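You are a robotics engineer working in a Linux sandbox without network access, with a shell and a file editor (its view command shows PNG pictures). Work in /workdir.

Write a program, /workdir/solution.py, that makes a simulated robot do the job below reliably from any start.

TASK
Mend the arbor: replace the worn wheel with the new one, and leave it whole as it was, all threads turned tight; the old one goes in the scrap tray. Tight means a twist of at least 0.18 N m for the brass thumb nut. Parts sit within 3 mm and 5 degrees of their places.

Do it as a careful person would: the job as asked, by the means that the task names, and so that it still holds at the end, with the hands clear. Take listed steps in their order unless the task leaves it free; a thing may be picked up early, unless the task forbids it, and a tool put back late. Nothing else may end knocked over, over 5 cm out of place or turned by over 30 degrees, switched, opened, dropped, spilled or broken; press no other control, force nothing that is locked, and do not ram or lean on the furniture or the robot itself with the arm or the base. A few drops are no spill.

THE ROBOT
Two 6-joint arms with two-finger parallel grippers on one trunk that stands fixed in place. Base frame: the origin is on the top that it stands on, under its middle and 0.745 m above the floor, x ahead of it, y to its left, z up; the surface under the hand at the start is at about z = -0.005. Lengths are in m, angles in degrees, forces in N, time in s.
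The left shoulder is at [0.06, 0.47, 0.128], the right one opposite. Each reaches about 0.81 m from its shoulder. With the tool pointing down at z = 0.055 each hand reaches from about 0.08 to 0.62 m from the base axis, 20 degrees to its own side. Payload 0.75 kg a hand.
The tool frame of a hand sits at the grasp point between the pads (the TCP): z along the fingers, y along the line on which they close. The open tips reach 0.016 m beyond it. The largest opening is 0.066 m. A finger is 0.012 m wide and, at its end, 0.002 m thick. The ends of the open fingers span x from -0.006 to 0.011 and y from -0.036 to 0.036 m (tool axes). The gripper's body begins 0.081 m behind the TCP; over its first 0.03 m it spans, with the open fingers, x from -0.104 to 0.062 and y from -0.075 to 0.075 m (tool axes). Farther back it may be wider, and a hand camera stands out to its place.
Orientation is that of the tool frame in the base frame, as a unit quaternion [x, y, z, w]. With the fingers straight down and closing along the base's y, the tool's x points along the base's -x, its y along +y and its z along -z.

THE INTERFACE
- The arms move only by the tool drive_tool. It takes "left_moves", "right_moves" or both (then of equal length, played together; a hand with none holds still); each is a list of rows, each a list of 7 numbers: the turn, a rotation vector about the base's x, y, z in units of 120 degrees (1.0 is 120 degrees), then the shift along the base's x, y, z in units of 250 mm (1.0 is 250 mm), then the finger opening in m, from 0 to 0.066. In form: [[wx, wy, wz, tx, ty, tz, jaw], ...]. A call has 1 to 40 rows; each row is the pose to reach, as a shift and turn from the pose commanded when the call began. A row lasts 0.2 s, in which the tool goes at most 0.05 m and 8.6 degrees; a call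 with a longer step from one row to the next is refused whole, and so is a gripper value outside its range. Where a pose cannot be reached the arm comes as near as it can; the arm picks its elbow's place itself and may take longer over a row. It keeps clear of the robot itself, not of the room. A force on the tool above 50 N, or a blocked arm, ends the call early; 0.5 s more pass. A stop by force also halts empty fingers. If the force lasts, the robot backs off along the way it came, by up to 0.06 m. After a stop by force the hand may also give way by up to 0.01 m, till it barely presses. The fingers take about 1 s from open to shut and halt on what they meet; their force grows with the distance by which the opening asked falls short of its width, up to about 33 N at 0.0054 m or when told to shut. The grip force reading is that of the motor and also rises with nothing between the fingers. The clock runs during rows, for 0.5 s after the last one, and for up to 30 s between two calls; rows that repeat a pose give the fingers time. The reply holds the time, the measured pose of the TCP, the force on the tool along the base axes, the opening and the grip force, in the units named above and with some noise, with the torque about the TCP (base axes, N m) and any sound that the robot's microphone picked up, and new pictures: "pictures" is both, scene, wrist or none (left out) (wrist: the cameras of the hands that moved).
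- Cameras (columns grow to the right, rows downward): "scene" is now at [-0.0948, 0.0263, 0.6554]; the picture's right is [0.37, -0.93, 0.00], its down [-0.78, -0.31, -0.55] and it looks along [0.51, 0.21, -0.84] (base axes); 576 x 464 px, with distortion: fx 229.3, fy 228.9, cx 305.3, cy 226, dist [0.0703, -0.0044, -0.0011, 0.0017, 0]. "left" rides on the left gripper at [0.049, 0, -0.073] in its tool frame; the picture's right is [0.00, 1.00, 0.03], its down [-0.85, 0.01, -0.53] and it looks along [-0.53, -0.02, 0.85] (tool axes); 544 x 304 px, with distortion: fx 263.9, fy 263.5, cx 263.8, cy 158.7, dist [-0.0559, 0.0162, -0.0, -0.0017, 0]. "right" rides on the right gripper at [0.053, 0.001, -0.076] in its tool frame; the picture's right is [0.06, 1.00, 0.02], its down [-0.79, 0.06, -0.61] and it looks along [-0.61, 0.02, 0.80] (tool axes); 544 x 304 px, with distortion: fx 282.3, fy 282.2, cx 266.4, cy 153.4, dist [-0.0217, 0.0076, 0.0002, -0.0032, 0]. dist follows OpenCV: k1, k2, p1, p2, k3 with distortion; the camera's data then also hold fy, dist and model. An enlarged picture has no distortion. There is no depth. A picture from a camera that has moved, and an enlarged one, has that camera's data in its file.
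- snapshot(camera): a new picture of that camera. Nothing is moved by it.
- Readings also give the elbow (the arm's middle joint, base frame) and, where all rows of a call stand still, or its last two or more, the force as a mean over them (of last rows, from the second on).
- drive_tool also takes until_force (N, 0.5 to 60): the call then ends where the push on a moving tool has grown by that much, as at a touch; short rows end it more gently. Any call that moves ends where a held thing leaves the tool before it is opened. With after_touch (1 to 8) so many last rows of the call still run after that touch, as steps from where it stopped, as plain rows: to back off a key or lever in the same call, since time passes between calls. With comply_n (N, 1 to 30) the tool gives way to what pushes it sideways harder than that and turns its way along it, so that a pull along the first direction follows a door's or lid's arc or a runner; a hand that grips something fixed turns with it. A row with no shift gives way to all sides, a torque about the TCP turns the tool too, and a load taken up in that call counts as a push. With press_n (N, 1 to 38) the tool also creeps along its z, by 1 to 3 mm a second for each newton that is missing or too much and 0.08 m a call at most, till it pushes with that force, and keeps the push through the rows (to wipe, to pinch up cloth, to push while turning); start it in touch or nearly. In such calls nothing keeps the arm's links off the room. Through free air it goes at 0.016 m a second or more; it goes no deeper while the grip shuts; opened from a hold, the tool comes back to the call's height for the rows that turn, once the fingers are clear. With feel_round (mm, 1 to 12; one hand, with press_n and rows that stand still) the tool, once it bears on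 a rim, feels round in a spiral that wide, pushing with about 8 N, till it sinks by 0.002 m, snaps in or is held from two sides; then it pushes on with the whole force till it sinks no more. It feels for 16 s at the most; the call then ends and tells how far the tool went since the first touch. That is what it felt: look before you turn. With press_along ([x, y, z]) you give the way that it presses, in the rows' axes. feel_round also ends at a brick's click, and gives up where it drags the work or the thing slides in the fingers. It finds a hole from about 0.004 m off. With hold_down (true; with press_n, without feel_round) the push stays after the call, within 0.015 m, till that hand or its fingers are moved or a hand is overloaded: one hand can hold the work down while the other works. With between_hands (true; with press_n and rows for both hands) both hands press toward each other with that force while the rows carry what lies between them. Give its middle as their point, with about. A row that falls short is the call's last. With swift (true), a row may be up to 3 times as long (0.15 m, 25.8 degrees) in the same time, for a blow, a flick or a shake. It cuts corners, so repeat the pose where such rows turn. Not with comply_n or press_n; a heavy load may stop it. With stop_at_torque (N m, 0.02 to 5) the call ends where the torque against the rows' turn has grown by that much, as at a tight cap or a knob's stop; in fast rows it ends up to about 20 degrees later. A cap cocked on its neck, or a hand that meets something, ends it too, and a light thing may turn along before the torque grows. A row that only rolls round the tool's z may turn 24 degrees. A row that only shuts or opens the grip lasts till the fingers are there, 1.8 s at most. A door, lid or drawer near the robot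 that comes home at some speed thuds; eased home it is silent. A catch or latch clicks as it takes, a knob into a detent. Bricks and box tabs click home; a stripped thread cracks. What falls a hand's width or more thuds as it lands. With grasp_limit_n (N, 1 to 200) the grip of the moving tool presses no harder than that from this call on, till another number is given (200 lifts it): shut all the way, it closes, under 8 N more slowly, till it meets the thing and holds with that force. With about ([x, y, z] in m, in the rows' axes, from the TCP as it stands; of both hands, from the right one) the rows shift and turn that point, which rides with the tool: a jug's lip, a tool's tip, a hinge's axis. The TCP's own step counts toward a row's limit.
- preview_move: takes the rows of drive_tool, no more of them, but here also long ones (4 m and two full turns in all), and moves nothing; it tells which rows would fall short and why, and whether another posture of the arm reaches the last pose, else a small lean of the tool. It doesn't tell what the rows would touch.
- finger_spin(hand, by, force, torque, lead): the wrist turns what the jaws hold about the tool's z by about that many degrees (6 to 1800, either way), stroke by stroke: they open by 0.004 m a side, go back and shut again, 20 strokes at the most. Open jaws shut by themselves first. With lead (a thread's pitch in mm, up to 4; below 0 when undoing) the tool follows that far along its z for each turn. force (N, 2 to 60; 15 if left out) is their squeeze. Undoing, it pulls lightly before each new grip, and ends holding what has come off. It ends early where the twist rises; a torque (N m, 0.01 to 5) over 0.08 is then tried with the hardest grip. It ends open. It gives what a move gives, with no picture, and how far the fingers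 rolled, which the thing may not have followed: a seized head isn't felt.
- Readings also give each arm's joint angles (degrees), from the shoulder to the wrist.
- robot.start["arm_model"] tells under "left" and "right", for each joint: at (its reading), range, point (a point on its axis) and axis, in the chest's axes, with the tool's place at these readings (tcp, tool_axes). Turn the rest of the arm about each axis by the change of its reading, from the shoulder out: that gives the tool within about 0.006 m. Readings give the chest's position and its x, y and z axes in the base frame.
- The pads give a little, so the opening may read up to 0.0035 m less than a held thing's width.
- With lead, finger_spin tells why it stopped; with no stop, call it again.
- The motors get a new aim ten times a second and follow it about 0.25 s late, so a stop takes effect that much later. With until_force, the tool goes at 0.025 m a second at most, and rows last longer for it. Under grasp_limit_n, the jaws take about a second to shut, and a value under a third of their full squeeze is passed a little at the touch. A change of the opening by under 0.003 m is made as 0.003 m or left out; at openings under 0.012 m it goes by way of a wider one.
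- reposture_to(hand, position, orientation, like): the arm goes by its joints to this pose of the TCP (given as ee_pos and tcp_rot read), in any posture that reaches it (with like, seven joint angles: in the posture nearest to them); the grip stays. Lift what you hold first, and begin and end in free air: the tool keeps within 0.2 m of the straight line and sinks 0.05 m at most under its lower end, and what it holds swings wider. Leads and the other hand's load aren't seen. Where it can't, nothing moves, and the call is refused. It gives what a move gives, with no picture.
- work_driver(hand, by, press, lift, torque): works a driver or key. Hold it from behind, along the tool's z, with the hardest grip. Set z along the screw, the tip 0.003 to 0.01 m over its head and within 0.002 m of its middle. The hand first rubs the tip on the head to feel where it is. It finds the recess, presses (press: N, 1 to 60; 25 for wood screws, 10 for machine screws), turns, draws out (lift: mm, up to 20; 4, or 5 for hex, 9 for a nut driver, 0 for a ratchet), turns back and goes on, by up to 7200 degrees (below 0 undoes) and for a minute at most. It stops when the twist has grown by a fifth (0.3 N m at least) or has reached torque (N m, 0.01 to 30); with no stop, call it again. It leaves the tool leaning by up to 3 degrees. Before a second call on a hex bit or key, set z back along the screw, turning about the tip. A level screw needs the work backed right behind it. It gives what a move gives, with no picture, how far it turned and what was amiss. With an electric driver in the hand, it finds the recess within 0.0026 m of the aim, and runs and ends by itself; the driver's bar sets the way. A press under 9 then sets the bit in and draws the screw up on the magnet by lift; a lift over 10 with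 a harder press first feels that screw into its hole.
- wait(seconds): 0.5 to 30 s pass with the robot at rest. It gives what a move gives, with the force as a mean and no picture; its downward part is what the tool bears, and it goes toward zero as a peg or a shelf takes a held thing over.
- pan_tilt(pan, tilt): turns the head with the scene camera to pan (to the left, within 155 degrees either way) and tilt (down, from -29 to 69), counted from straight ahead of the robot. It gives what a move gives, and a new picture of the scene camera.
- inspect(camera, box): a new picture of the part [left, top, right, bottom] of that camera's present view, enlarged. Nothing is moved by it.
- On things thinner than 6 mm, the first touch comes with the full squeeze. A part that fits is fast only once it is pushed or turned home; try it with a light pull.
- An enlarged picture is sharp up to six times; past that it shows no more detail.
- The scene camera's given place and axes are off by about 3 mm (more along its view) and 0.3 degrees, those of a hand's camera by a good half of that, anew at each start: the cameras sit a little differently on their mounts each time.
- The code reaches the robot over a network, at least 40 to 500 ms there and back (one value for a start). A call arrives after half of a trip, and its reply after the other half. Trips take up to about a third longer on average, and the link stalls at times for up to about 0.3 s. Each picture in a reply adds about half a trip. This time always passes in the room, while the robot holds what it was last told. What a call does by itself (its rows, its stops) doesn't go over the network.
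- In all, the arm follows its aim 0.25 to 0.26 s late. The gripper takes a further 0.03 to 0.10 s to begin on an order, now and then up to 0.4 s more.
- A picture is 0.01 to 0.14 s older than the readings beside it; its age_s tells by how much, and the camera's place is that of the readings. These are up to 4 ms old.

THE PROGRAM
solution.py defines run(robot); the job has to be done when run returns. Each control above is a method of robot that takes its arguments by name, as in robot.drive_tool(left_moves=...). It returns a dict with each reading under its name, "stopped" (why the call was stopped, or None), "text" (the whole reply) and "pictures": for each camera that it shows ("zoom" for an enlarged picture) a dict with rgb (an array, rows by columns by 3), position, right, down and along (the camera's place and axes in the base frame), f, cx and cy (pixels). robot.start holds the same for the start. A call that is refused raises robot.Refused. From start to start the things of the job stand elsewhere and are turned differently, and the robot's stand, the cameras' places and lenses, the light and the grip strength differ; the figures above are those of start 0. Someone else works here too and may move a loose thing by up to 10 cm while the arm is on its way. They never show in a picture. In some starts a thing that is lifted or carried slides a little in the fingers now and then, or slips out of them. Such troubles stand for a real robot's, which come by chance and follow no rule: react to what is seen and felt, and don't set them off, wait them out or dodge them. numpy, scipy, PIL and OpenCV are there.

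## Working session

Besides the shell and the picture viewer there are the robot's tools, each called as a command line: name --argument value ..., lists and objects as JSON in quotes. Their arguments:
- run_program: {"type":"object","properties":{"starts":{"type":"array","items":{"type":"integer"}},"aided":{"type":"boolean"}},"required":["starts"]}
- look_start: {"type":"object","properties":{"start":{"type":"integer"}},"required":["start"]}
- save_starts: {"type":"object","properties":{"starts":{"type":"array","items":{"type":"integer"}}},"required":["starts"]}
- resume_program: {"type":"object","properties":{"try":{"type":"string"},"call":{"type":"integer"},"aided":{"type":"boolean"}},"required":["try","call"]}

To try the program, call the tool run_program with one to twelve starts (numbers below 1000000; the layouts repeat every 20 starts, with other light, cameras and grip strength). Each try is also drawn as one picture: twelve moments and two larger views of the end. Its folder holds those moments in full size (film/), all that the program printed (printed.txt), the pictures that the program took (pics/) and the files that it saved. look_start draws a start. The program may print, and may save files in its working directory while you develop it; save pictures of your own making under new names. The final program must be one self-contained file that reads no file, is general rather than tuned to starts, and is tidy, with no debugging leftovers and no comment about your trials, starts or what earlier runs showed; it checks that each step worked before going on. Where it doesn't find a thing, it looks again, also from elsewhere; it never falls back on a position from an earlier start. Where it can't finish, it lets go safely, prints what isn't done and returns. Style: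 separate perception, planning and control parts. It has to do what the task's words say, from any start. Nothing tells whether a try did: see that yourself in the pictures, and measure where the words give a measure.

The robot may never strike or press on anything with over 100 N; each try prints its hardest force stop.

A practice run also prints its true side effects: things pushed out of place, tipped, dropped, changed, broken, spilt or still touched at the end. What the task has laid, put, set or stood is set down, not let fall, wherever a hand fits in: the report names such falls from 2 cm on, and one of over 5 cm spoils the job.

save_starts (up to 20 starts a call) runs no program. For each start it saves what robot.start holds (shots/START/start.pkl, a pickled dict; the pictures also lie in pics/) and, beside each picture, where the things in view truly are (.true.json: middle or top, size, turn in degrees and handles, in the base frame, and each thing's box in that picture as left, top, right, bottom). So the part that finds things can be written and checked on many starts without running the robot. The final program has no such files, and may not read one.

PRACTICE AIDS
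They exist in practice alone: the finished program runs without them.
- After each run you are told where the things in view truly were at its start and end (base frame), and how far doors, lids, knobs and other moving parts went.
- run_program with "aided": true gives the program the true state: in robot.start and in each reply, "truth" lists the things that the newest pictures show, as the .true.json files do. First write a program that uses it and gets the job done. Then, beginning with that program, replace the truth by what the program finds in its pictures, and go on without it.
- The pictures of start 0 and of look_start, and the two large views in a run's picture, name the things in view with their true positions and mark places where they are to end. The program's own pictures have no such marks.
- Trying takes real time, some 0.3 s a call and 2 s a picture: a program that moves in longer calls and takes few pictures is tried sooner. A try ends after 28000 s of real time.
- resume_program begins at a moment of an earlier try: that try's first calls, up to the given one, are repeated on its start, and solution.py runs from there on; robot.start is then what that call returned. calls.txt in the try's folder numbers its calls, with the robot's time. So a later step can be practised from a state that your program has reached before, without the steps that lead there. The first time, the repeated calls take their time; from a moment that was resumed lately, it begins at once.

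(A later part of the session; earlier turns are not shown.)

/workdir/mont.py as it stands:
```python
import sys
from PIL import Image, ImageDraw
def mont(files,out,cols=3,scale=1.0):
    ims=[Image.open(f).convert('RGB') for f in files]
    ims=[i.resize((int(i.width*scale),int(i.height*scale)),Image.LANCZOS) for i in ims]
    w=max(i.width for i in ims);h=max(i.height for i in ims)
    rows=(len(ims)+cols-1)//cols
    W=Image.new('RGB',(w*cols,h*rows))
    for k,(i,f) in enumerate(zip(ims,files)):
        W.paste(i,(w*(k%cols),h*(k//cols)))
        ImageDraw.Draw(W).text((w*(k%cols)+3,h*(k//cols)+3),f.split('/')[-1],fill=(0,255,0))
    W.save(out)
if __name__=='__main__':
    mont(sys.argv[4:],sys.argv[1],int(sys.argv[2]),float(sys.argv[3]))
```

```bash
cd /workdir && grep -n -E "SEE|PLAN|DISCOVER|DROP|PRINT|STOP" runs/025_start112/log.txt | cut -c1-230 | sed -n 1,400p | awk 'NR>12' | head -90
```

```text
142:[107]    SEE thumb nut rel/s [-0.  -1.3 31.8] local [ 2.6  0.1 10.1] [ 0.5 -0.2] sup 0.83 ([0.304, 0.123, 0.112], 0, -78.0) lean 0
149:[111]    SEE thumb nut rel/s [ 0.5 -0.  31.5] local [-11.3   1.5  52.2] [0.1 0. ] sup 0.85 ([0.304, 0.125, 0.112], 0, -78.0) lean 0
155:[114]    SEE thumb nut rel/s [-0.4  0.3 31.3] local [ 4.5  0.4 33.8] [-0.1 -0.2] sup 0.79 ([0.304, 0.125, 0.112], 0, -78.0) lean 0
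168:[121]    SEE thumb nut rel/s [-1.3  2.5 49.3] local [ 2.5 -0.1 10.2] [-0.6  0. ] sup 0.79 ([0.303, 0.127, 0.129], 0, -78.0) lean 1
170:[123]    PLAN [207.9 177.7  15.3] yaw -70 pitch -0 gaps [24. 82. 73. 29. 22. 69. 49. 42. 45. 72. 71. 70.]
173:[124] DROP thumb nut [230.8 162.7 156.3]
174:[124] PRINT    DROP thumb nut
178:[126] PRINT   dropped; trying again
180:[127]    PLAN [210.4 176.4  13.9] yaw -70 pitch -0 gaps [22. 79. 72. 26. 20. 68. 46. 39. 42. 73. 72. 70.]
186:[130]    NOT SEEN thumb nut [([0.249, 0.138, 0.006], 0, -83.0)]
192:[133]    NOT SEEN thumb nut [([0.249, 0.138, 0.006], 0, -83.0)]
200:[139]    PLAN [249.8 138.5  21.9] yaw -160 pitch -0 gaps [ 9. 27.  2. 37. 77. 76.  6. 15.  8. 24. 22. 43.]
205:[142]    DISCOVER 25 thumb nut [252.2 139.3  12.4] (array([251.6, 138. ,   3.8]), 1, 0.84) [([0.249, 0.138, 0.006], 0, -83.0)]
206:[142]    PLAN [247.8 139.1  12.9] yaw -16 pitch 38 gaps [41. 53. 65. 21. 17. 83.  7. 12. 37. 11. 15. 37.]
214:[146]    SEE thumb nut rel/s [-63.   16.5 -82.6] local [-7.9  5.7 46.6] [-36.1  -0.7] sup 0.84 ([0.249, 0.138, 0.006], 0, -83.0) lean 1
215:[146]    PLAN [243.5 142.5  12.5] yaw 165 pitch -19 gaps [39. 39.  0. 57. 66. 57. 13. 16. 47. 13. 16. 46.]
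224:[151]    SEE thumb nut rel/s [-61.3  14.3 -80.6] local [-15.7  -5.   51.8] [19.8  0.7] sup 1.00 ([0.249, 0.138, 0.006], 0, -83.0) lean 1
225:[151]    PLAN [249.5 139.2  16. ] yaw -19 pitch 19 gaps [30. 36. 58.  6.  3. 57. 10. 13. 34. 14. 14. 40.]
234:[156]    SEE thumb nut rel/s [-62.3  14.9 -81. ] local [-11.1   2.6  48.8] [-19.5  -0.5] sup 0.84 ([0.249, 0.138, 0.006], 0, -83.0) lean 1
238:[158]    SEE thumb nut rel/s [-62.1  15.2 -81.2] local [ 9.9  1.  32.2] [-19.7  -0.3] sup 0.79 ([0.249, 0.138, 0.006], 0, -83.0) lean 1
257:[168]    SEE thumb nut rel/s [-60.2  15.5 -61.2] local [ 1.9 -0.  10.6] [-19.1   0.1] sup 0.89 ([0.249, 0.139, 0.026], 0, -84.0) lean 0
258:[169]    PLAN [220.6  37.1  15.8] yaw -40 pitch 20 gaps [23. 88. 76. 66. 75. 68. 47. 42. 44. 99. 97. 99.]
266:[173]    SEE thumb nut rel/s [ -90.3 -100.8  -37.8] local [ 1.9  0.1 10.7] [-19.6  -0. ] sup 0.82 ([0.219, 0.031, 0.047], 0, -105.0) lean 0
292:[187]    SEE thumb nut rel/s [-93.5 -97.8 -82. ] local [10.6 -2.5 40.3] [-19.6   0.2] sup 0.71 ([0.218, 0.034, 0.006], 0, -105.0) lean 1
293:[187]    PLAN [221.3  32.8  14.3] yaw -71 pitch -0 gaps [ 25.  95.  61.  92. 103.  72.  52.  48.  52.  98.  97.  97.]
301:[191]    SEE thumb nut rel/s [-92.7 -97.8 -82. ] local [-9.2  1.4 50.1] [-0.8 -0.3] sup 0.85 ([0.218, 0.034, 0.006], 0, -105.0) lean 0
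305:[193]    SEE thumb nut rel/s [-92.9 -97.6 -81.6] local [ 2.8 -1.5 33.1] [-0.3  0.2] sup 0.80 ([0.218, 0.034, 0.006], 0, -105.0) lean 0
312:[197]    SEE thumb nut rel/s [-93.8 -96.4 -64.7] local [ 1.8 -0.   9.1] [-0.   0.1] sup 0.76 ([0.216, 0.035, 0.023], 0, -105.0) lean 0
313:[198]    PLAN [207.6 178.3  14.2] yaw -70 pitch -0 gaps [25. 83. 72. 29. 22. 68. 49. 43. 46. 72. 71. 69.]
316:[199] DROP thumb nut [219.7  92.2 155.7]
317:[199] PRINT    DROP thumb nut
321:[201] PRINT   dropped; trying again
323:[202]    PLAN [213.4 148.5  13.9] yaw -60 pitch -0 gaps [13. 69. 72. 17. 17. 68. 32. 25. 28. 68. 64. 61.]
329:[205]    NOT SEEN thumb nut [([0.216, 0.035, 0.148], 0, -104.0)]
335:[208]    NOT SEEN thumb nut [([0.216, 0.035, 0.148], 0, -104.0)]
343:[214]    PLAN [249.4  21.8  21.9] yaw -60 pitch -0 gaps [ 21.  95.  52.  86. 103.  76.  45.  41.  46.  90.  89.  89.]
348:[217]    DISCOVER 39 thumb nut [248.2  23.9  12.4] (array([252.2,  24.1,  -0.3]), 178, 0.8) [([0.216, 0.035, 0.148], 0, -104.0)]
349:[217]    PLAN [249.   26.2   8.7] yaw -33 pitch 38 gaps [19. 82. 67. 58. 62. 72. 40. 33. 33. 91. 89. 90.]
357:[221]    SEE thumb nut rel/s [ -63.5 -107.3  -88.5] local [-6.2 -0.5 47. ] [34.6 -1.4] sup 0.62 ([0.216, 0.035, 0.148], 0, -104.0) lean 178
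358:[221]    PLAN [245.3  28.8   7.9] yaw -40 pitch 38 gaps [14. 79. 62. 56. 63. 66. 40. 33. 32. 91. 88. 88.]
366:[225]    NOT SEEN thumb nut [([0.216, 0.035, 0.148], 0, -104.0)]
367:[225]    PLAN [213.4 148.5  21.9] yaw -60 pitch -0 gaps [16. 69. 80. 21. 21. 76. 32. 25. 28. 68. 64. 66.]
374:[229]    DISCOVER 42 thumb nut [212.2 150.6  12.4] None [([0.216, 0.035, 0.148], 0, -104.0)]
375:[229]    PLAN [251.3 125.8  22.2] yaw 0 pitch 19 gaps [30. 30. 63.  8.  9. 54.  9. 19. 34.  9. 19. 34.]
382:[233]    DISCOVER 43 thumb nut [252.1 125.8  12.4] None [([0.216, 0.035, 0.148], 0, -104.0)]
383:[233]    PLAN [279.2 174.1  22.2] yaw -60 pitch 19 gaps [30. 30. 52.  8.  9. 54.  9. 19. 34.  9. 19. 34.]
390:[237]    DISCOVER 44 thumb nut [279.6 173.4  12.4] None [([0.216, 0.035, 0.148], 0, -104.0)]
391:[237]    PLAN [276.8  73.4  20.5] yaw -120 pitch -19 gaps [34. 34.  5. 67. 87. 59.  8. 18. 42.  8. 18. 42.]
398:[241]    DISCOVER 45 thumb nut [279.6  78.1  12.4] None [([0.216, 0.035, 0.148], 0, -104.0)]
399:[241]    PLAN [210.4 269.5  21.9] yaw -30 pitch -0 gaps [ 91.  91.  80.  80.  55. 100.  -4.  10.  54.  -4.  10.  54.]
406:[245]    DISCOVER 46 thumb nut [208.2 270.8  12.4] None [([0.216, 0.035, 0.148], 0, -104.0)]
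407:[245]    PLAN [335.  174.1  22.2] yaw -120 pitch 19 gaps [30. 30. 42.  8.  9. 54.  9. 19. 34.  9. 19. 34.]
414:[249]    DISCOVER 47 thumb nut [334.6 173.4  12.4] None [([0.216, 0.035, 0.148], 0, -104.0)]
415:[249]    PLAN [244.6  19.1  21.9] yaw -50 pitch -0 gaps [ 21. 103.  66.  84. 103.  76.  48.  43.  46.  97.  96.  96.]
422:[253]    DISCOVER 48 thumb nut [243.   21.   12.4] (array([252. ,  23.6,  -0.4]), 178, 0.79) [([0.216, 0.035, 0.148], 0, -104.0)]
423:[253]    PLAN [248.8  25.8   8.6] yaw -34 pitch 38 gaps [18. 81. 66. 58. 63. 71. 41. 33. 33. 92. 89. 90.]
431:[257]    NOT SEEN thumb nut [([0.216, 0.035, 0.148], 0, -104.0)]
432:[257]    PLAN [336.9  77.3  21.9] yaw -20 pitch -0 gaps [ 3. 28.  2. 34. 74. 76.  6. 10.  3. 24. 23. 43.]
439:[261]    DISCOVER 50 thumb nut [334.6  78.1  12.4] None [([0.216, 0.035, 0.148], 0, -104.0)]
440:[261]    PLAN [364.  124.2  21.9] yaw -40 pitch -0 gaps [28.  3.  2. 34. 74. 76. 24. 23. 43.  6. 10.  3.]
447:[265]    DISCOVER 51 thumb nut [362.1 125.8  12.4] None [([0.216, 0.035, 0.148], 0, -104.0)]
448:[265]    PLAN [426.9 318.7  21.9] yaw -70 pitch -0 gaps [ 82.  82.  71.  82.  82. 151.  25.  18.  45.  24.  20.  45.]
455:[269]    DISCOVER 52 thumb nut [426.  321.   12.4] (array([403.6, 295.1,  37.3]), 47, 0.62) [([0.216, 0.035, 0.148], 0, -104.0)]
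456:[269]    PLAN [403.5 287.2  43.2] yaw -91 pitch -38 gaps [63. 59. 93. 42. 42. 49. 26. 18. 45.  9. 18. 45.]
464:[273]    NOT SEEN thumb nut [([0.216, 0.035, 0.148], 0, -104.0)]
465:[273]    PLAN [475.1 361.6  21.9] yaw 140 pitch -0 gaps [ 82.  82.  71.  82.  82. 161.  16.  15.  45.   7.   5.  45.]
473:[278]    DISCOVER 54 thumb nut [477.  360.   12.4] None [([0.216, 0.035, 0.148], 0, -104.0)]
479:[282]    DISCOVER 55 thumb nut [307.1 125.8 108.6] None [([0.216, 0.035, 0.148], 0, -104.0)]
480:[282] PRINT   the thumb nut is not to be found; trying again
481:[282]    PLAN [245.3  28.8   7.9] yaw -40 pitch 38 gaps [14. 79. 62. 56. 63. 66. 40. 33. 32. 91. 88. 88.]
487:[285]    SEE thumb nut rel/s [ -62.9 -107.6  -89. ] local [-10.7   1.6  48.3] [34. -1.] sup 0.67 ([0.216, 0.035, 0.148], 0, -104.0) lean 178
488:[285]    PLAN [245.9  28.7   7.4] yaw -41 pitch 38 gaps [12. 78. 60. 56. 63. 64. 41. 33. 32. 91. 88. 87.]
496:[289]    NOT SEEN thumb nut [([0.216, 0.035, 0.148], 0, -104.0)]
502:[292]    NOT SEEN thumb nut [([0.216, 0.035, 0.148], 0, -104.0)]
510:[298]    PLAN [249.4  21.8  21.9] yaw -60 pitch -0 gaps [ 21.  95.  52.  86. 103.  76.  45.  41.  46.  90.  89.  89.]
515:[301]    DISCOVER 60 thumb nut [248.2  23.9  12.4] (array([252.6,  22.6,  -0.3]), 15, 0.74) [([0.216, 0.035, 0.148], 0, -104.0)]
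516:[301]    PLAN [256.3  18.6   7.9] yaw -47 pitch -19 gaps [ 32.  86.  61.  76. 107.  71.  41.  38.  43.  90.  90.  96.]
524:[305]    SEE thumb nut rel/s [ -60.5 -109.1  -83.5] local [-6.3  1.1 47.6] [ 4.8 -2.6] sup 0.65 ([0.216, 0.035, 0.148], 0, -104.0) lean 15
525:[305]    PLAN [254.7  20.6  11.6] yaw -48 pitch -19 gaps [ 31.  85.  60.  75. 106.  69.  40.  37.  46.  89.  89.  94.]
533:[309]    SEE thumb nut rel/s [ -57.7 -111.2  -94. ] local [-17.7   0.8  60.2] [ 4.1 -2.2] sup 0.68 ([0.216, 0.035, 0.148], 0, -104.0) lean 15
541:[313]    NOT SEEN thumb nut [([0.216, 0.035, 0.148], 0, -104.0)]
542:[313] PRINT   the thumb nut is not where it should be; trying again
543:[313]    PLAN [257.3  18.7   1.9] yaw -47 pitch -19 gaps [ 32.  86.  60.  76. 108.  71.  41.  38.  37.  90.  90.  95.]
551:[317]    SEE thumb nut rel/s [ -60.7 -109.1  -83.4] local [-5.9 -0.2 42.8] [ 4.5 -2.8] sup 0.65 ([0.216, 0.035, 0.148], 0, -104.0) lean 15
552:[317]    PLAN [254.5  20.6  11.7] yaw -48 pitch -19 gaps [ 31.  85.  60.  75. 105.  69.  40.  37.  46.  90.  89.  95.]
560:[321]    SEE thumb nut rel/s [ -60.7 -110.   -82.1] local [-10.7   0.6  51.2] [ 4.5 -2.3] sup 0.65 ([0.216, 0.035, 0.148], 0, -104.0) lean 15
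568:[325]    NOT SEEN thumb nut [([0.216, 0.035, 0.148], 0, -104.0)]
569:[325] PRINT   the thumb nut is not where it should be; trying again
570:[325]    PLAN [254.6  19.9  12.9] yaw -47 pitch -19 gaps [ 31.  86.  61.  75. 105.  69.  41.  38.  48.  90.  90.  95.]
578:[329]    SEE thumb nut rel/s [ -61.  -109.5  -81.2] local [-11.    0.1  52.8] [ 4.7 -2.5] sup 0.65 ([0.216, 0.035, 0.148], 0, -104.0) lean 14
```

View /workdir/runs/025_start112/film.png

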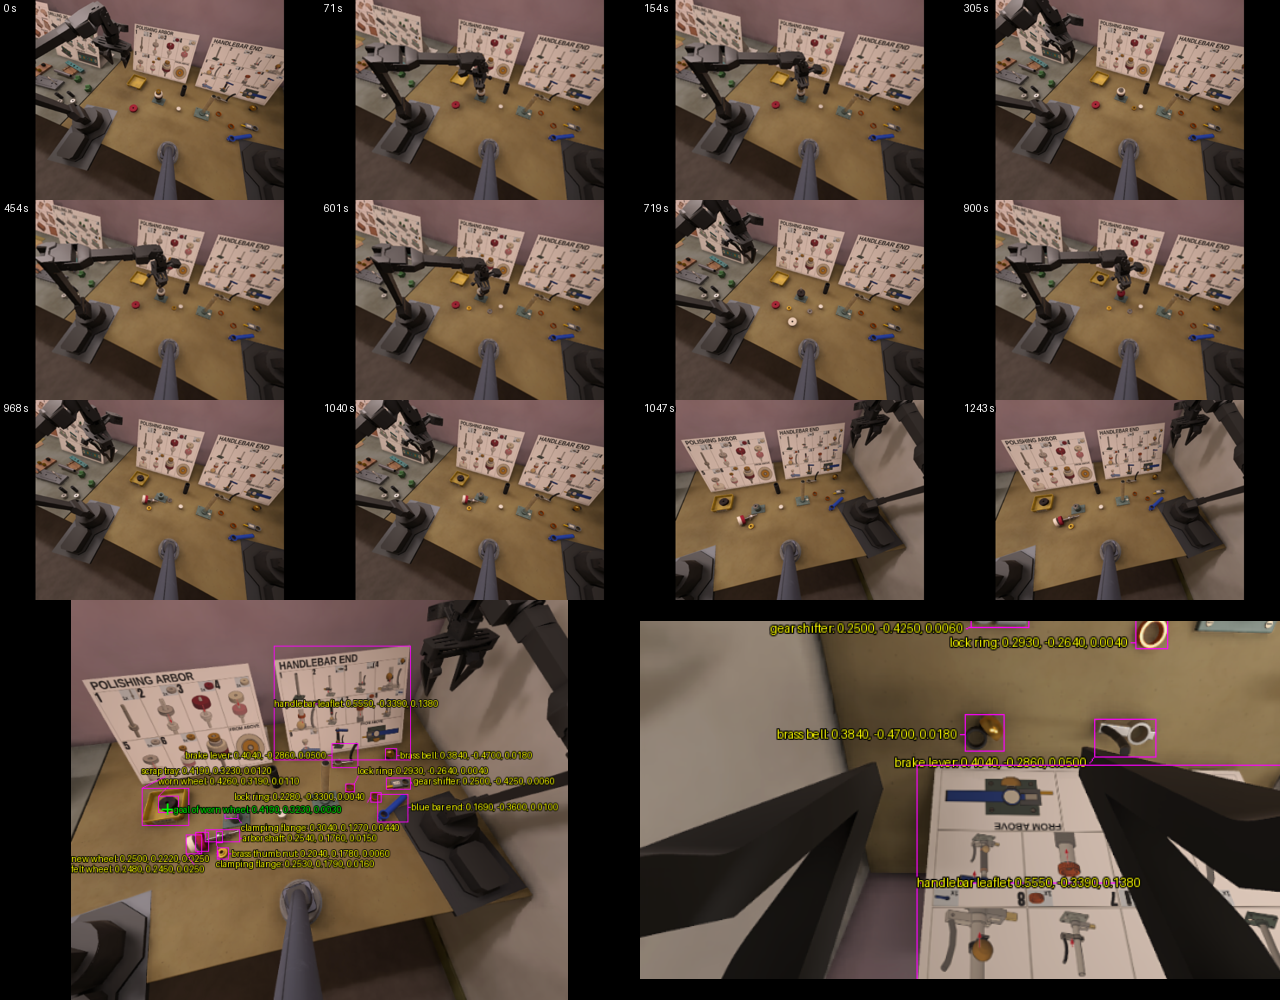

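```bash
cd /workdir && n=$(grep -n "PRINT fit the flange" runs/025_start112/log.txt | cut -d: -f1); sed -n "$n,\$p" runs/025_start112/log.txt | cut -c1-230 | sed -n 25,75p
```

```text
[680]      goal [223.   43.4  36.2] err [ 0.8 -0.1  2.7] [-0.2 -0.3  0.1]
[681]   d 1 t 936.6 [216.9  39.4  42.7] F [-1.3, 3.8, 0.5] M [0.05, 0.02, 0.01] w 0.056 0.1 J6 -10.4 
[681]      goal [223.   43.4  36.2] err [ 1.  -0.7  0.3] [-0.3 -0.2  0.1]
[682] fit 124 at [222.7  45.7  -0.7] off [-0.1  0.3 -0.8] tilt [ 0.3  -0.04] sup 0.80
[682]    SEE flange rel/s [-91.1 -86.4 -87.9] local [ 3.3 -1.1 37.1] [-0.4  0.5] sup 0.80 ([0.303, 0.124, 0.089], 0, -99.0) lean 0
[683]   d 7 t 939.2 [215.8  41.5  16.6] F [-0.2, 2.2, 3.9] M [0.09, -0.12, 0.09] w 0.0558 0.1 J6 -10.9 
[683]      goal [223.   43.4  12.2] err [-0.4  1.7 -1.7] [0.4 0.4 0. ]
[684]   d 1 t 940.1 [216.9  40.9  16.6] F [0.7, -0.1, -2.6] M [0.07, 0.06, -0.03] w 0.056 0.1 J6 -10.8 
[684]      goal [223.   43.4  12.2] err [ 0.7  1.1 -1.7] [ 0.1  0.2 -0. ]
[685]   d 1 t 941.0 [216.6  39.8  17.1] F [0.3, 0.9, -2.2] M [0.05, 0.04, -0.05] w 0.056 0.0 J6 -10.5 
[685]      goal [223.   43.4  12.2] err [ 0.4 -0.  -1.2] [-0.1 -0.1  0.1]
[686]   d 2 grasp_limit_n=40 t 942.5 [216.5  38.1  18. ] F [0.3, 0.1, -0.1] M [-0.05, -0.07, -0.05] w 0.0316 33.7 J6 -10.4 
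[687]   d 5 t 944.3 [216.1  37.7  37.6] F [-0.2, 0.7, -3.0] M [-0.05, -0.01, 0.01] w 0.0316 32.8 J6 -10.4 
[687]      goal [223.3  41.7  31.9] err [-0.2 -0.7 -0.5] [-0.2 -0.3 -0.2]
[688] fit 125 at [222.8  44.7  19.1] off [ 0.  -0.  -0.6] tilt [0.36 0.39] sup 0.76
[688]    SEE flange rel/s [-91.  -87.5 -66.6] local [ 3.8 -0.1 12.3] [-0.3  0.8] sup 0.76 ([0.303, 0.124, 0.089], 0, -99.0) lean 1
[689]   d 7 t 946.9 [214.9  39.7 164.2] F [1.1, -0.5, -2.8] M [-0.04, -0.02, -0.01] w 0.0316 32.6 J6 -10.4 
[689]      goal [223.1  41.  156.3] err [0.2 0.2 1.3] [0.2 0.  0.1]
[689] DROP flange [269.9  79.8 156.9]
[689] PRINT    DROP flange
[690]   d 5 t 948.6 [290.6 103.2 167.8] F [4.1, -6.4, 1.4] M [0.04, 0.01, -0.04] w 0.0368 0.1 J6 2.0  heard: thud
[690]      goal [297.  108.2 156.5] err [ 0.8 -2.2  4.8] [-0.5 -0.4 -0.4]
[691]   d 2 t 950.1 [290.1 104.4 167.5] F [1.7, -2.6, -1.6] M [-0.04, 0.0, -0.03] w 0.0 25.7 J6 2.2 
[691] PRINT   dropped; trying again
[692]   d 2 t 951.4 [290.  104.3 167.5] F [2.2, -4.3, 0.6] M [0.04, 0.04, -0.06] w 0.014 0.2 J6 2.3 
[693]   d 1 t 952.3 [297.6 127.9 162.6] F [3.9, -5.8, -0.1] M [0.04, 0.04, -0.08] w 0.014 0.1 J6 4.9 
[693]      goal [304.2 129.8 156.3] err [ 0.2  1.2 -0.1] [-0.2 -0.1  0.1]
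[694]   d 2 t 953.4 [296.8 128.4 141.4] F [0.3, -1.0, 1.8] M [0.04, 0.07, -0.01] w 0.014 0.0 J6 5.4 
[694]      goal [304.2 129.8 134.3] err [-0.9  1.9  0.8] [-0.2 -0.3  0.4]
[695] fit 126 at [309.2 124.1 102. ] off [ 2.1 -1.7 -4.3] tilt [ 0. -0.] sup 0.85
[695]    PLAN [296.3 105.4  10.8] yaw -120 pitch -0 gaps [ 9.  7. -3. 10. 47. 65. -5.  3.  3. -5.  3.  3.]
[696]   d 12 t 956.9 [295.6 114.2  48.9] F [0.5, -1.0, 1.5] M [0.03, 0.11, 0.05] w 0.0556 0.0 J6 -58.0 
[696]      goal [303.3 117.5  46.8] err [-2.4  0.8 -3.8] [ 0.7 -0.6  0.6]
[697] fit 127 at [291.  124.8 -19.9] off [ -6.3  17.7 -18.7] tilt [0.04 0.05] sup 0.12
[697]    NOT SEEN flange [([0.303, 0.124, 0.089], 0, -99.0)]
[698]   d 5 t 959.0 [290.9 119.1 132. ] F [-0.1, -0.8, -4.4] M [-0.02, -0.01, 0.01] w 0.0556 0.0 J6 -58.8 
[698]      goal [300.9 118.4 133. ] err [-3.4  4.  -7.2] [ 0.9  0.7 -0.5]
[699]   d 11 t 961.9 [291.9 128.  143.2] F [2.9, -5.1, -0.1] M [-0.11, -0.02, -0.02] w 0.0556 0.0 J6 4.6  heard: thud
[699]      goal [300.1 135.5 133. ] err [-1.7 -4.2  4. ] [ 0.  -0.4 -1. ]
[700] fit 128 at [300.8 133.6  90.7] off [-6.3  7.9  5.7] tilt [-0.  0.] sup 0.10
[700]    NOT SEEN flange [([0.303, 0.124, 0.089], 0, -99.0)]
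[701]   d 1 t 963.2 [292.3 130.1 162.1] F [0.3, 0.4, -2.3] M [-0.05, 0.01, -0.01] w 0.0556 0.0 J6 4.7 
[701]      goal [298.4 131.3 156.3] err [ 0.6  1.9 -0.5] [-0.1 -0.1  0.3]
[702]   d 9 t 965.7 [183.9 285.1 329.7] F [0.2, -0.6, -3.8] M [-0.05, -0.05, -0.01] w 0.0556 0.1 J6 5.3 
[702]      goal [193.1 282.4 318. ] err [-1.3  2.8  6.7] [-0.8 -0.7  0.5]
[703]   d 5 t 967.4 [254.4 354.6 326.4] F [-0.8, -0.5, 1.9] M [0.08, 0.05, 0.07] w 0.0556 0.0 J6 4.1 
[703]      goal [259.2 354.9 318. ] err [1.2 2.  3.3] [-0.5 -0.4  0.3]
[706] fit 129 at [213.3 182.6  -7.7] off [-14.7 -21.4  -6.5] tilt [-0.  0.] sup 0.56
[707] fit 130 at [249.1 221.6 -17.7] off [ -8.9  -9.4 -16.5] tilt [0. 0.] sup 0.33
[708] fit 131 at [254.2 178.8  -1.1] off [-12.8  -4.2   0. ] tilt [-0. -0.] sup 0.23
[709] fit 132 at [279.2 202.3 -10. ] off [-17.8 -19.7  -8.8] tilt [0. 0.] sup 0.20
```

```bash
cd /workdir/runs/025_start112 && ls | grep -E "^(dis|fit)0(39|40|41|48|49|56|57|60|61|62|63|64|65|66|67|68|69|70).jpg" | sort -k1.4 | xargs python3 ../../mont.py /tmp/m.png 5 0.45
```

```text
(no output)
```

View /tmp/m.png

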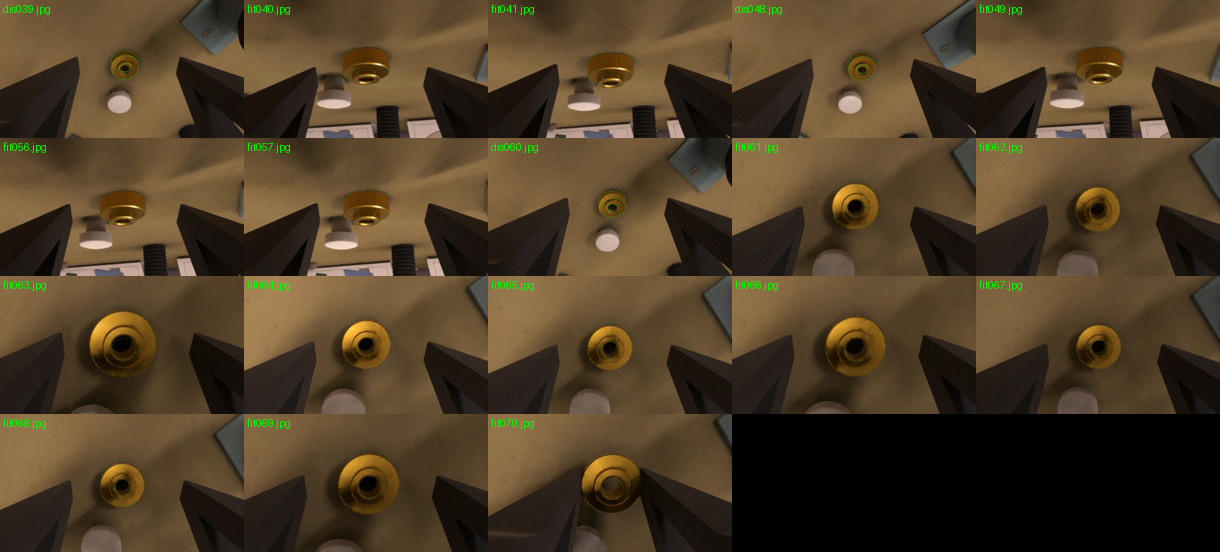

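```bash
cd /workdir && n=$(grep -n "PRINT fit the thumb" runs/025_start115/log.txt | cut -d: -f1); sed -n "$n,\$p" runs/025_start115/log.txt | grep -E "SEE|PLAN|DISCOVER|DROP|PRINT|STOP" | grep -v "None \[" | cut -c1-200 | head -60
```

```text
[722] PRINT fit the thumb nut
[724]    PLAN [231.   11.5  14.5] yaw -103 pitch -0 gaps [ 48.  72.  19.  95. 118.  64.  58.  56.  58.  73.  72.  69.]
[728]    SEE thumb nut rel/s [ -58.8 -103.   -82.2] local [-10.5   1.6  49.1] [-0.   0.3] sup 0.93 ([0.231, 0.021, 0.0], 0, 137.0) lean 0
[730]    SEE thumb nut rel/s [ -58.9 -102.8  -82.3] local [ 3.2 -0.  33.2] [ 0.5 -0. ] sup 0.89 ([0.231, 0.021, 0.0], 0, 137.0) lean 0
[737]    SEE thumb nut rel/s [ -59.3 -102.7  -61.4] local [ 3.5  0.  10.3] [ 0.1 -0.1] sup 0.93 ([0.231, 0.021, 0.0], 0, 137.0) lean 0
[738]   d 7 t 926.1 [231.9  16.2 111.5] F [-0.1, -0.9, -2.6] M [-0.08, 0.0, -0.03] w 0.0 23.9 J6 -30.3 STOP stopped in row 5 (left hand): the held thing left the tool; the commanded pose is now the 
[738] PRINT   stopped in row 5 (left hand): the held thing left the tool; the commanded pose is now the measured one; trying again
[743]    PLAN [230.8   9.5  14.3] yaw -110 pitch -0 gaps [ 56.  69.  19.  95. 121.  66.  63.  62.  58.  72.  70.  67.]
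[747]    NOT SEEN thumb nut [([0.231, 0.021, 0.0], 0, 137.0)]
[750]    NOT SEEN thumb nut [([0.231, 0.021, 0.0], 0, 137.0)]
[756]    PLAN [183.6  45.7  22.3] yaw -90 pitch -0 gaps [ 27. 100.  55.  92. 104.  72.  51.  47.  52.  95.  93.  93.]
[759]    DISCOVER 144 thumb nut [183.6  48.2  12.8] (array([183.7,  46.5,  -1.8]), 169, 0.8) [([0.231, 0.021, 0.0], 0, 137.0)]
[759]    PLAN [181.8  38.9   4.2] yaw -104 pitch -38 gaps [ 68. 112.  74. 120. 151. 117.  53.  58.  70.  89.  94. 112.]
[760]    PLAN [230.8   9.5  22.3] yaw -110 pitch -0 gaps [ 56.  69.  19. 100. 121.  69.  63.  62.  66.  72.  70.  67.]
[763]    PLAN [261.4  67.   22.6] yaw 40 pitch 19 gaps [18. 35. 64.  5.  3. 52.  5. 18. 22. 14. 19. 40.]
[767]    PLAN [176.6  45.5  22.3] yaw -100 pitch -0 gaps [ 37. 103.  53. 102. 116.  78.  59.  55.  63.  98.  97.  97.]
[771]    DISCOVER 147 thumb nut [177.   48.   12.8] (array([184.3,  47.8,  -0.2]), 179, 0.74) [([0.231, 0.021, 0.0], 0, 137.0)]
[771]    PLAN [181.7  50.8   8.9] yaw -48 pitch 38 gaps [ 41.  96.  88.  70.  68.  96.  46.  41.  33.  97.  96. 101.]
[775]    SEE thumb nut rel/s [-110.9  -65.4  -86.6] local [-6.4 -0.5 47.3] [34.5 -0.2] sup 0.64 ([0.231, 0.021, 0.0], 0, 137.0) lean 179
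[775]    PLAN [177.8  53.7   9.8] yaw -49 pitch 38 gaps [ 45.  99.  92.  73.  70.  99.  47.  43.  34.  99.  98. 104.]
[779]    SEE thumb nut rel/s [-111.   -65.4  -86.7] local [-9.   2.1 49.7] [34.3 -0.2] sup 0.66 ([0.231, 0.021, 0.0], 0, 137.0) lean 179
[782]    SEE thumb nut rel/s [-107.8  -68.4  -88.6] local [17.4  0.4 33.5] [34.  -0.1] sup 0.64 ([0.231, 0.021, 0.0], 0, 137.0) lean 179
[782] PRINT   the thumb nut has moved; trying again
[786]    PLAN [180.8  50.7   7.9] yaw -47 pitch 38 gaps [ 44.  98.  91.  72.  68.  99.  46.  42.  33.  97.  97. 103.]
[790]    SEE thumb nut rel/s [-110.   -67.   -87.6] local [-8.5  0.3 46.7] [34.2  0.3] sup 0.65 ([0.231, 0.021, 0.0], 0, 137.0) lean 178
[794]    NOT SEEN thumb nut [([0.231, 0.021, 0.0], 0, 137.0)]
[794] PRINT   the thumb nut is not where it should be; trying again
[798]    PLAN [179.6  41.6   5.8] yaw -102 pitch -38 gaps [ 65. 112.  76. 118. 149. 115.  53.  57.  68.  91.  95. 112.]
[801]    NOT SEEN thumb nut [([0.231, 0.021, 0.0], 0, 137.0)]
[807]    PLAN [183.6  45.7  22.3] yaw -90 pitch -0 gaps [ 27. 100.  55.  92. 104.  72.  51.  47.  52.  95.  93.  93.]
[810]    DISCOVER 157 thumb nut [183.6  48.2  12.8] (array([183.7,  47.1,  -1.3]), 169, 0.79) [([0.231, 0.021, 0.0], 0, 137.0)]
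[810]    PLAN [181.9  39.5   4.7] yaw -103 pitch -38 gaps [ 67. 112.  75. 119. 150. 116.  53.  57.  69.  89.  94. 111.]
[811]    PLAN [180.9  46.7  22.3] yaw -100 pitch -0 gaps [ 34.  99.  49.  98. 113.  73.  55.  51.  59.  94.  93.  93.]
[815]    DISCOVER 158 thumb nut [181.3  49.2  12.8] (array([183.5,  41.6,  -4.5]), 48, 0.77) [([0.231, 0.021, 0.0], 0, 137.0)]
[815]    PLAN [183.6  42.3   5.3] yaw -98 pitch 19 gaps [12. 69. 43. 76. 98. 43. 60. 52. 41. 97. 93. 85.]
[819]    NOT SEEN thumb nut [([0.231, 0.021, 0.0], 0, 137.0)]
[819]    PLAN [176.6  45.5  22.3] yaw -100 pitch -0 gaps [ 37. 103.  53. 102. 116.  78.  59.  55.  63.  98.  97.  97.]
[823]    DISCOVER 160 thumb nut [177.   48.   12.8] (array([184.3,  47.4,   0.1]), 179, 0.76) [([0.231, 0.021, 0.0], 0, 137.0)]
[823]    PLAN [181.8  50.3   9.2] yaw -50 pitch 38 gaps [ 40.  96.  87.  70.  68.  94.  46.  41.  34.  97.  96. 101.]
[827]    SEE thumb nut rel/s [-110.4  -65.8  -87.2] local [-8.1  1.6 44.8] [34.3 -0.6] sup 0.66 ([0.231, 0.021, 0.0], 0, 137.0) lean 178
[827]    PLAN [179.2  42.8   6.2] yaw -103 pitch -38 gaps [ 65. 112.  76. 118. 149. 115.  52.  57.  68.  91.  95. 112.]
[828]    PLAN [261.4  67.   22.6] yaw 40 pitch 19 gaps [18. 35. 64.  5.  3. 52.  5. 18. 22. 14. 19. 40.]
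[831]    PLAN [233.8 115.4  22.6] yaw -20 pitch 19 gaps [18. 36. 64.  5.  3. 52.  5. 19. 22. 14. 19. 41.]
[835]    PLAN [317.7  67.2  22.6] yaw 150 pitch 19 gaps [38. 12. 64.  5.  3. 50. 17. 19. 43.  5. 13. 16.]
[836]    PLAN [261.4 163.3  22.6] yaw -40 pitch 19 gaps [36. 18. 43.  5.  3. 52. 14. 19. 38.  5. 19. 22.]
[839]    PLAN [345.3 114.9  22.6] yaw 160 pitch 19 gaps [18. 36. 64.  5.  3. 52.  5. 18. 22. 14. 19. 41.]
[840]    PLAN [317.2 163.6  22.6] yaw -100 pitch 19 gaps [36. 18. 43.  5.  3. 52. 14. 19. 41.  5. 19. 22.]
[843]    PLAN [283.2 301.3  22.3] yaw -40 pitch -0 gaps [ 83.  83.  72.  83.  83. 109.  -6.   8.  46.  -6.   8.  46.]
[847]    PLAN [284.3 302.1  22.3] yaw -20 pitch -0 gaps [ 83.  81.  72.  83.  83. 110.  -5.   8.  46.  -6.   8.  46.]
[851]    DISCOVER 167 thumb nut [282.  303.   12.8] (array([302.1, 328.4,  47.1]), 48, 0.88) [([0.231, 0.021, 0.0], 0, 137.0)]
[851]    PLAN [309.9 328.8  53. ] yaw 3 pitch -38 gaps [ 73.  73. 103.  52.  54. 128.  19.  28.  55.  25.  28.  55.]
[855]    NOT SEEN thumb nut [([0.231, 0.021, 0.0], 0, 137.0)]
[855]    PLAN [324.9 345.7  22.3] yaw -70 pitch -0 gaps [ 83.  83.  72.  83.  83. 156.   8.   6.  46.   9.   8.  46.]
[862] PRINT   the thumb nut is not to be found; trying again
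[865]    PLAN [179.2  42.8   6.2] yaw -103 pitch -38 gaps [ 65. 112.  76. 118. 149. 115.  52.  57.  68.  91.  95. 112.]
[868]    NOT SEEN thumb nut [([0.231, 0.021, 0.0], 0, 137.0)]
[874]    PLAN [183.6  45.7  22.3] yaw -90 pitch -0 gaps [ 27. 100.  55.  92. 104.  72.  51.  47.  52.  95.  93.  93.]
[877]    DISCOVER 174 thumb nut [183.6  48.2  12.8] (array([184. ,  46.4,  -1.3]), 169, 0.76) [([0.231, 0.021, 0.0], 0, 137.0)]
[877]    PLAN [180.9  39.2   4.6] yaw -113 pitch -38 gaps [ 77. 112.  75. 125. 158. 123.  56.  62.  78.  86.  91. 111.]
[878]    PLAN [180.5  47.9  22.3] yaw -100 pitch -0 gaps [ 33.  99.  49.  97. 112.  73.  55.  51.  58.  94.  92.  92.]
```

```bash
cd /workdir && grep -n -B8 -A3 -E "STOP.*(force|N)" runs/025_start114/log.txt | grep -v torque | cut -c1-250 | head -50; echo; grep -n -B6 -A2 -E "STOP" runs/025_start112/log.txt | cut -c1-250 | head -40
```

```text
261-[177]   d 5 t 300.9 [156.  140.6 162. ] F [0.9, -3.5, -0.3] M [0.0, -0.04, -0.08] w 0.0371 0.0 J6 34.7  heard: thud
262-[177]      goal [146.5 122.2 158.5] err [0.3 1.  3.5] [-0.5 -0.3 -0.1]
263-[178]   d 2 t 302.6 [156.  140.6 162. ] F [1.7, -3.5, -1.0] M [-0.07, 0.01, -0.04] w 0.0 24.3 J6 34.8 
264-[178] PRINT   dropped; trying again
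265-[179]   d 2 t 304.2 [155.9 140.7 162. ] F [1.5, -2.8, 0.2] M [-0.06, -0.06, -0.06] w 0.0139 0.1 J6 34.8 
266-[179]    PLAN [144.8 122.5   9.2] yaw -160 pitch -0 gaps [ 1.  9. -6. 16. 58. 62. -5.  0. -2.  3. 11. 22.]
267-[180]   d 20 t 309.2 [167.3 145.2 158.5] F [-1.4, 1.4, 1.1] M [0.01, -0.01, 0.02] w 0.0558 0.1 J6 -85.8 
268-[180]      goal [158.  127.3 156.9] err [0.7 0.4 1.2] [ 0.1 -0.1  0.3]
269:[181]   d 6 t 311.5 [169.1 142.2  94.4] F [-0.6, 2.2, 0.4] M [-0.04, -0.04, 0.03] w 0.053 0.1 J6 -85.3 STOP stopped in row 6 (left hand): the force on the tool passed its limit at 70 N (the readings stops so far: 1, the hardest at 70 N
270-[182]   d 4 t 313.2 [168.8 141.2 154.3] F [-0.5, 0.3, -2.8] M [-0.1, -0.02, 0.0] w 0.0558 0.0 J6 -85.6  stops so far: 1, the hardest at 70 N
271-[182]      goal [160.  124.5 156.9] err [-0.  -0.9 -2.4] [ 0.3  0.1 -0.3]
272-[183]   d 15 t 317.2 [185.1 147.1 157.9] F [-1.6, 3.7, -0.1] M [0.02, -0.01, -0.06] w 0.0558 0.1 J6 -0.8  stops so far: 1, the hardest at 70 N
--
1432-[817]   d 1 t 1398.9 [188.6 136.7 111.7] F [-0.2, -1.5, 0.2] M [0.08, -0.01, 0.04] w 0.0428 0.0 J6 -130.1  stops so far: 1, the hardest at 70 N
1433-[818]   d 8 t 1401.5 [190.5 135.6 111.1] F [0.9, -1.7, -0.5] M [-0.07, 0.04, -0.05] w 0.0428 0.1 J6 24.1  stops so far: 1, the hardest at 70 N
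1434-[819]   d 7 t 1403.8 [188.8 138.3 111.4] F [-0.5, 1.9, -0.6] M [-0.01, -0.02, -0.09] w 0.0428 0.0 J6 159.2  stops so far: 1, the hardest at 70 N
1435-[820]   d 1 t 1405.0 [190.3 138.6 111.3] F [-1.8, 5.3, -1.0] M [-0.02, 0.0, 0.06] w 0.0428 0.0 J6 159.6  stops so far: 1, the hardest at 70 N
1436-[820]      goal [181.6 120.6 111.1] err [ 0.4  0.  -0.3] [0.2 0.2 0.2]
1437-[821]   d 2 grasp_limit_n=20 t 1407.0 [190.2 138.3 111.1] F [-0.2, 2.9, -0.6] M [-0.06, 0.07, -0.04] w 0.0296 19.0 J6 159.8  stops so far: 1, the hardest at 70 N
1438-[822]   d 1 t 1408.1 [190.2 138.6 111.2] F [-0.1, 0.6, 0.6] M [-0.14, -0.03, 0.0] w 0.0296 19.3 J6 159.8  stops so far: 1, the hardest at 70 N
1441-[825] fit 136 at [181.5 118.5 100.7] off [ 0.2 -1.  -0.9] tilt [-0. -0.] sup 0.79
1442-[825]    SEE thumb nut rel/s [-0.   0.5 20.9] local [0.4 0.1 9.2] [-0.5  0.1] sup 0.79 ([0.184, 0.124, 0.097], 0, 20.0) lean 0
1443-[826]   d 2 grasp_limit_n=40 t 1418.0 [189.9 136.1 110.2] F [0.3, 0.3, 4.3] M [0.18, 0.01, -0.01] w 0.0289 32.1 J6 -20.5  stops so far: 1, the hardest at 70 N

1441-[788]    DISCOVER 163 flange [279.6 173.4   6.8] (array([253.7, 143.7, -64.1]), 89, 0.77) [([0.303, 0.124, 0.089], 0, -99.0)]
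1442-[788]    PLAN [247.9 143.8 -53.5] yaw 179 pitch -19 gaps [ 10.   4. -11.  -6.  24.  38.   2.   6.  15.  18.  21.  -6.]
1443-[789]   d 4 t 1056.1 [236.8 232.  161.3] F [-0.1, -0.3, -2.8] M [-0.04, 0.01, -0.02] w 0.056 0.1 J6 -7.4 
1444-[789]      goal [244.8 233.7 156.3] err [-3.   1.2 -1.4] [ 0.3  0.1 -0.4]
1445-[790]   d 21 t 1061.0 [242.7 140.5 162.1] F [-0.2, 3.0, -0.3] M [0.02, 0.07, 0.11] w 0.056 0.1 J6 -99.8 
1446-[790]      goal [249.2 143.8 156.3] err [ 0.9 -2.   1.4] [-0.4 -0.3  0.1]
1447:[791]   d 9 t 1063.6 [244.5 135.4  41.9] F [-1.4, 2.7, 5.1] M [0.15, -0.09, 0.03] w 0.0564 0.8 J6 -86.9 STOP stopped in row 9 (left hand): the force on the tool passed its limit at 60 N (the readings stops so far: 1, the hardest at 60 N
1448-[791]    PLAN [337.5 178.5  17.5] yaw 60 pitch -19 gaps [35. 34.  7. 50. 38. 59.  9. 15. 43.  9. 15. 43.]
1449-[792]   d 6 t 1065.6 [242.9 135.5 157.9] F [0.1, -1.1, -3.3] M [-0.02, -0.02, 0.01] w 0.056 0.0 J6 -98.1  stops so far: 1, the hardest at 60 N
```

```bash
cd /workdir && n=$(grep -n "stopped in row 7" runs/025_start115/log.txt | head -1| cut -d: -f1); sed -n "$((n-22)),$((n+2))p" runs/025_start115/log.txt | cut -c1-190; echo ...; sed -n "$n,\$p" runs/025_start115/log.txt | grep -E "SEE|DISCOVER|DROP|PRINT|STOP" | grep -v "None \[" | cut -c1-170 | head -30
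```

```text
[983] fit 197 at [381.4 215.6   9.1] off [-1.6  3.4 -0.3] tilt [-20.13  53.64] sup 0.90
[983]    SEE thumb nut rel/s [ 93.3 102.  -78.2] local [-8.7 -1.7 49.1] [44.7  1. ] sup 0.90 ([0.231, 0.021, 0.0], 0, 137.0) lean 90
[984]   d 9 t 1322.2 [374.7 225.4  38.5] F [-2.5, 1.6, 0.4] M [-0.01, -0.02, 0.0] w 0.0519 0.0 J6 -95.4 
[984]      goal [380.  219.2  42.1] err [-0.4  1.9 -2.3] [-0.3  0.1  0. ]
[985]   d 1 t 1323.0 [375.4 222.9  40.2] F [-0.2, 0.1, -2.6] M [-0.02, 0.03, 0.05] w 0.0519 0.0 J6 -93.0 
[985]      goal [380.  219.2  42.1] err [ 0.2 -0.6 -0.7] [0.  0.3 0.1]
[986] fit 198 at [381.6 215.1   8.7] off [ 0.2 -0.5 -0.4] tilt [-20.09  53.66] sup 0.87
[986]    SEE thumb nut rel/s [ 93.5 101.5 -78.5] local [17.1  0.2 28.1] [45.1  0.7] sup 0.87 ([0.231, 0.021, 0.0], 0, 137.0) lean 90
[987]   d 6 t 1325.2 [374.5 220.5  17.2] F [0.0, -1.0, 2.6] M [-0.04, 0.06, -0.04] w 0.0519 0.0 J6 -102.4 
[987]      goal [380.  219.2  18.1] err [-0.3 -2.7  0.3] [ 0.1  0.3 -0.3]
[988]   d 1 t 1326.0 [374.8 224.   15.7] F [3.6, -1.4, -2.1] M [-0.02, -0.01, -0.02] w 0.0519 0.1 J6 -103.7 
[988]      goal [380.  219.2  18.1] err [-0.   0.9 -1.2] [ 0.3 -0.1  0.3]
[989]   d 1 t 1326.9 [373.3 223.6  16.4] F [-0.5, -0.6, -3.5] M [0.02, -0.05, 0.06] w 0.0519 0.1 J6 -103.2 
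[989]      goal [380.  219.2  18.1] err [-1.5  0.5 -0.5] [0.2 0.2 0.2]
[990]   d 1 t 1327.7 [375.1 222.6  17.5] F [-2.6, 0.9, 2.2] M [0.06, -0.02, 0.03] w 0.0519 0.0 J6 -105.0 
[990]      goal [380.  219.2  18.1] err [ 0.4 -0.5  0.6] [-0.4 -0.3 -0.1]
[991]   d 2 grasp_limit_n=40 t 1329.2 [376.1 222.2  17.7] F [-1.8, 1.2, 1.7] M [0.0, -0.06, 0.0] w 0.0304 32.6 J6 -104.5 
[992]   d 5 t 1330.8 [376.3 222.7  37.4] F [-1.0, -1.0, -4.3] M [0.0, -0.05, 0.05] w 0.0304 32.9 J6 -95.3 
[992]      goal [381.3 218.3  39. ] err [-0.2  0.1 -0.3] [0.1 0.2 0. ]
[993] fit 199 at [382.2 215.7  28.4] off [ 1.  -0.1 -0.4] tilt [-20.05  53.67] sup 0.88
[993]    SEE thumb nut rel/s [ 94.1 102.1 -58.5] local [ 4.  -0.1  9.9] [44.9  0.6] sup 0.88 ([0.231, 0.021, 0.0], 0, 137.0) lean 90
[994]    PLAN [195.3 185.8  10.3] yaw -160 pitch -38 gaps [ 51.  62.  60.  95. 125. 104.  36.  38.  44.  37.  43.  61.]
[995]   d 7 t 1333.8 [376.  224.2 144.1] F [-1.0, -0.3, 0.0] M [0.01, -0.07, 0.02] w 0.0 25.6 J6 -66.1 STOP stopped in row 7 (left hand): the held thing left the tool; the commanded pose is 
[995] PRINT   stopped in row 7 (left hand): the held thing left the tool; the commanded pose is now the measured one; trying again
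[996]   d 2 t 1335.1 [376.3 225.  143.5] F [0.1, 0.3, -0.5] M [0.07, 0.03, -0.06] w 0.014 0.0 J6 -65.7 
...
[995]   d 7 t 1333.8 [376.  224.2 144.1] F [-1.0, -0.3, 0.0] M [0.01, -0.07, 0.02] w 0.0 25.6 J6 -66.1 STOP stopped in row 7 (left hand): the held thing left the tool; th
[995] PRINT   stopped in row 7 (left hand): the held thing left the tool; the commanded pose is now the measured one; trying again
[1004]    SEE thumb nut rel/s [ 92.  118.6 -86.1] local [-16.8 -13.2  51.6] [-1.1  0. ] sup 0.71 ([0.231, 0.021, 0.0], 0, 137.0) lean 179
[1008]    SEE thumb nut rel/s [ 91.7 119.1 -85. ] local [ 2.9  0.5 33.8] [-1.  -0.1] sup 0.70 ([0.231, 0.021, 0.0], 0, 137.0) lean 179
[1014]    SEE thumb nut rel/s [ 89.1 119.  -70.1] local [ 0.  -0.  12.9] [-0.5 -0.4] sup 0.72 ([0.231, 0.021, 0.0], 0, 137.0) lean 179
[1019]    SEE thumb nut rel/s [-87.7  74.5 -40. ] local [-0. -0. 13.] [-0.3 -0.2] sup 0.74 ([0.231, 0.021, 0.0], 0, 137.0) lean 142
[1036]    NOT SEEN thumb nut [([0.231, 0.021, 0.0], 0, 137.0)]
[1036] PRINT   the thumb nut is not where it should be; trying again
[1044]    NOT SEEN thumb nut [([0.231, 0.021, 0.0], 0, 137.0)]
[1047]    NOT SEEN thumb nut [([0.231, 0.021, 0.0], 0, 137.0)]
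[1056]    DISCOVER 210 thumb nut [201.  181.6  12.8] (array([201.8, 183.2,   0.2]), 178, 0.8) [([0.231, 0.021, 0.0], 0, 137.0)]
[1060]    SEE thumb nut rel/s [-92.1  68.7 -87.9] local [-9.2  1.4 48. ] [34.9 -1.5] sup 0.66 ([0.231, 0.021, 0.0], 0, 137.0) lean 178
[1064]    SEE thumb nut rel/s [-91.9  68.6 -87.7] local [-12.7   1.2  48.8] [34.1 -0.8] sup 0.68 ([0.231, 0.021, 0.0], 0, 137.0) lean 178
[1067]    SEE thumb nut rel/s [-91.4  68.6 -87.9] local [18.8  1.  30.3] [34.1 -1.1] sup 0.64 ([0.231, 0.021, 0.0], 0, 137.0) lean 178
[1074]    NOT SEEN thumb nut [([0.231, 0.021, 0.0], 0, 137.0)]
[1079]    NOT SEEN thumb nut [([0.231, 0.021, 0.0], 0, 137.0)]
[1092]    NOT SEEN thumb nut [([0.231, 0.021, 0.0], 0, 137.0)]
[1092] PRINT   the thumb nut is not where it should be; trying again
[1100]    NOT SEEN thumb nut [([0.231, 0.021, 0.0], 0, 137.0)]
[1103]    NOT SEEN thumb nut [([0.231, 0.021, 0.0], 0, 137.0)]
[1112]    DISCOVER 221 thumb nut [195.1  -6.8  12.8] (array([193.4,  -7.7,   5.5]), 1, 0.8) [([0.231, 0.021, 0.0], 0, 137.0)]
[1116]    SEE thumb nut rel/s [ -97.5 -125.   -82.1] local [-10.1   1.3  50.4] [-0.1  0.3] sup 0.92 ([0.231, 0.021, 0.0], 0, 137.0) lean 0
[1120]    SEE thumb nut rel/s [ -97.5 -124.8  -82. ] local [-9.9 -1.6 51.1] [-0.3  0.3] sup 0.93 ([0.231, 0.021, 0.0], 0, 137.0) lean 0
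[1122]    SEE thumb nut rel/s [ -97.6 -125.   -81.7] local [ 1.7 -0.8 32.6] [-0.1  0.2] sup 0.86 ([0.231, 0.021, 0.0], 0, 137.0) lean 0
[1126]    SEE thumb nut rel/s [ -99.2 -123.4  -66.5] local [ 1.1 -0.   8.1] [ 0.5 -0. ] sup 0.95 ([0.231, 0.021, 0.0], 0, 137.0) lean 1
[1127] DROP thumb nut [283.8 102.1 163.3]
[1127] PRINT    DROP thumb nut
[1133] PRINT Stopped: dropped. Not done: fit the thumb nut; tighten the thumb nut; take the hand clear.
```

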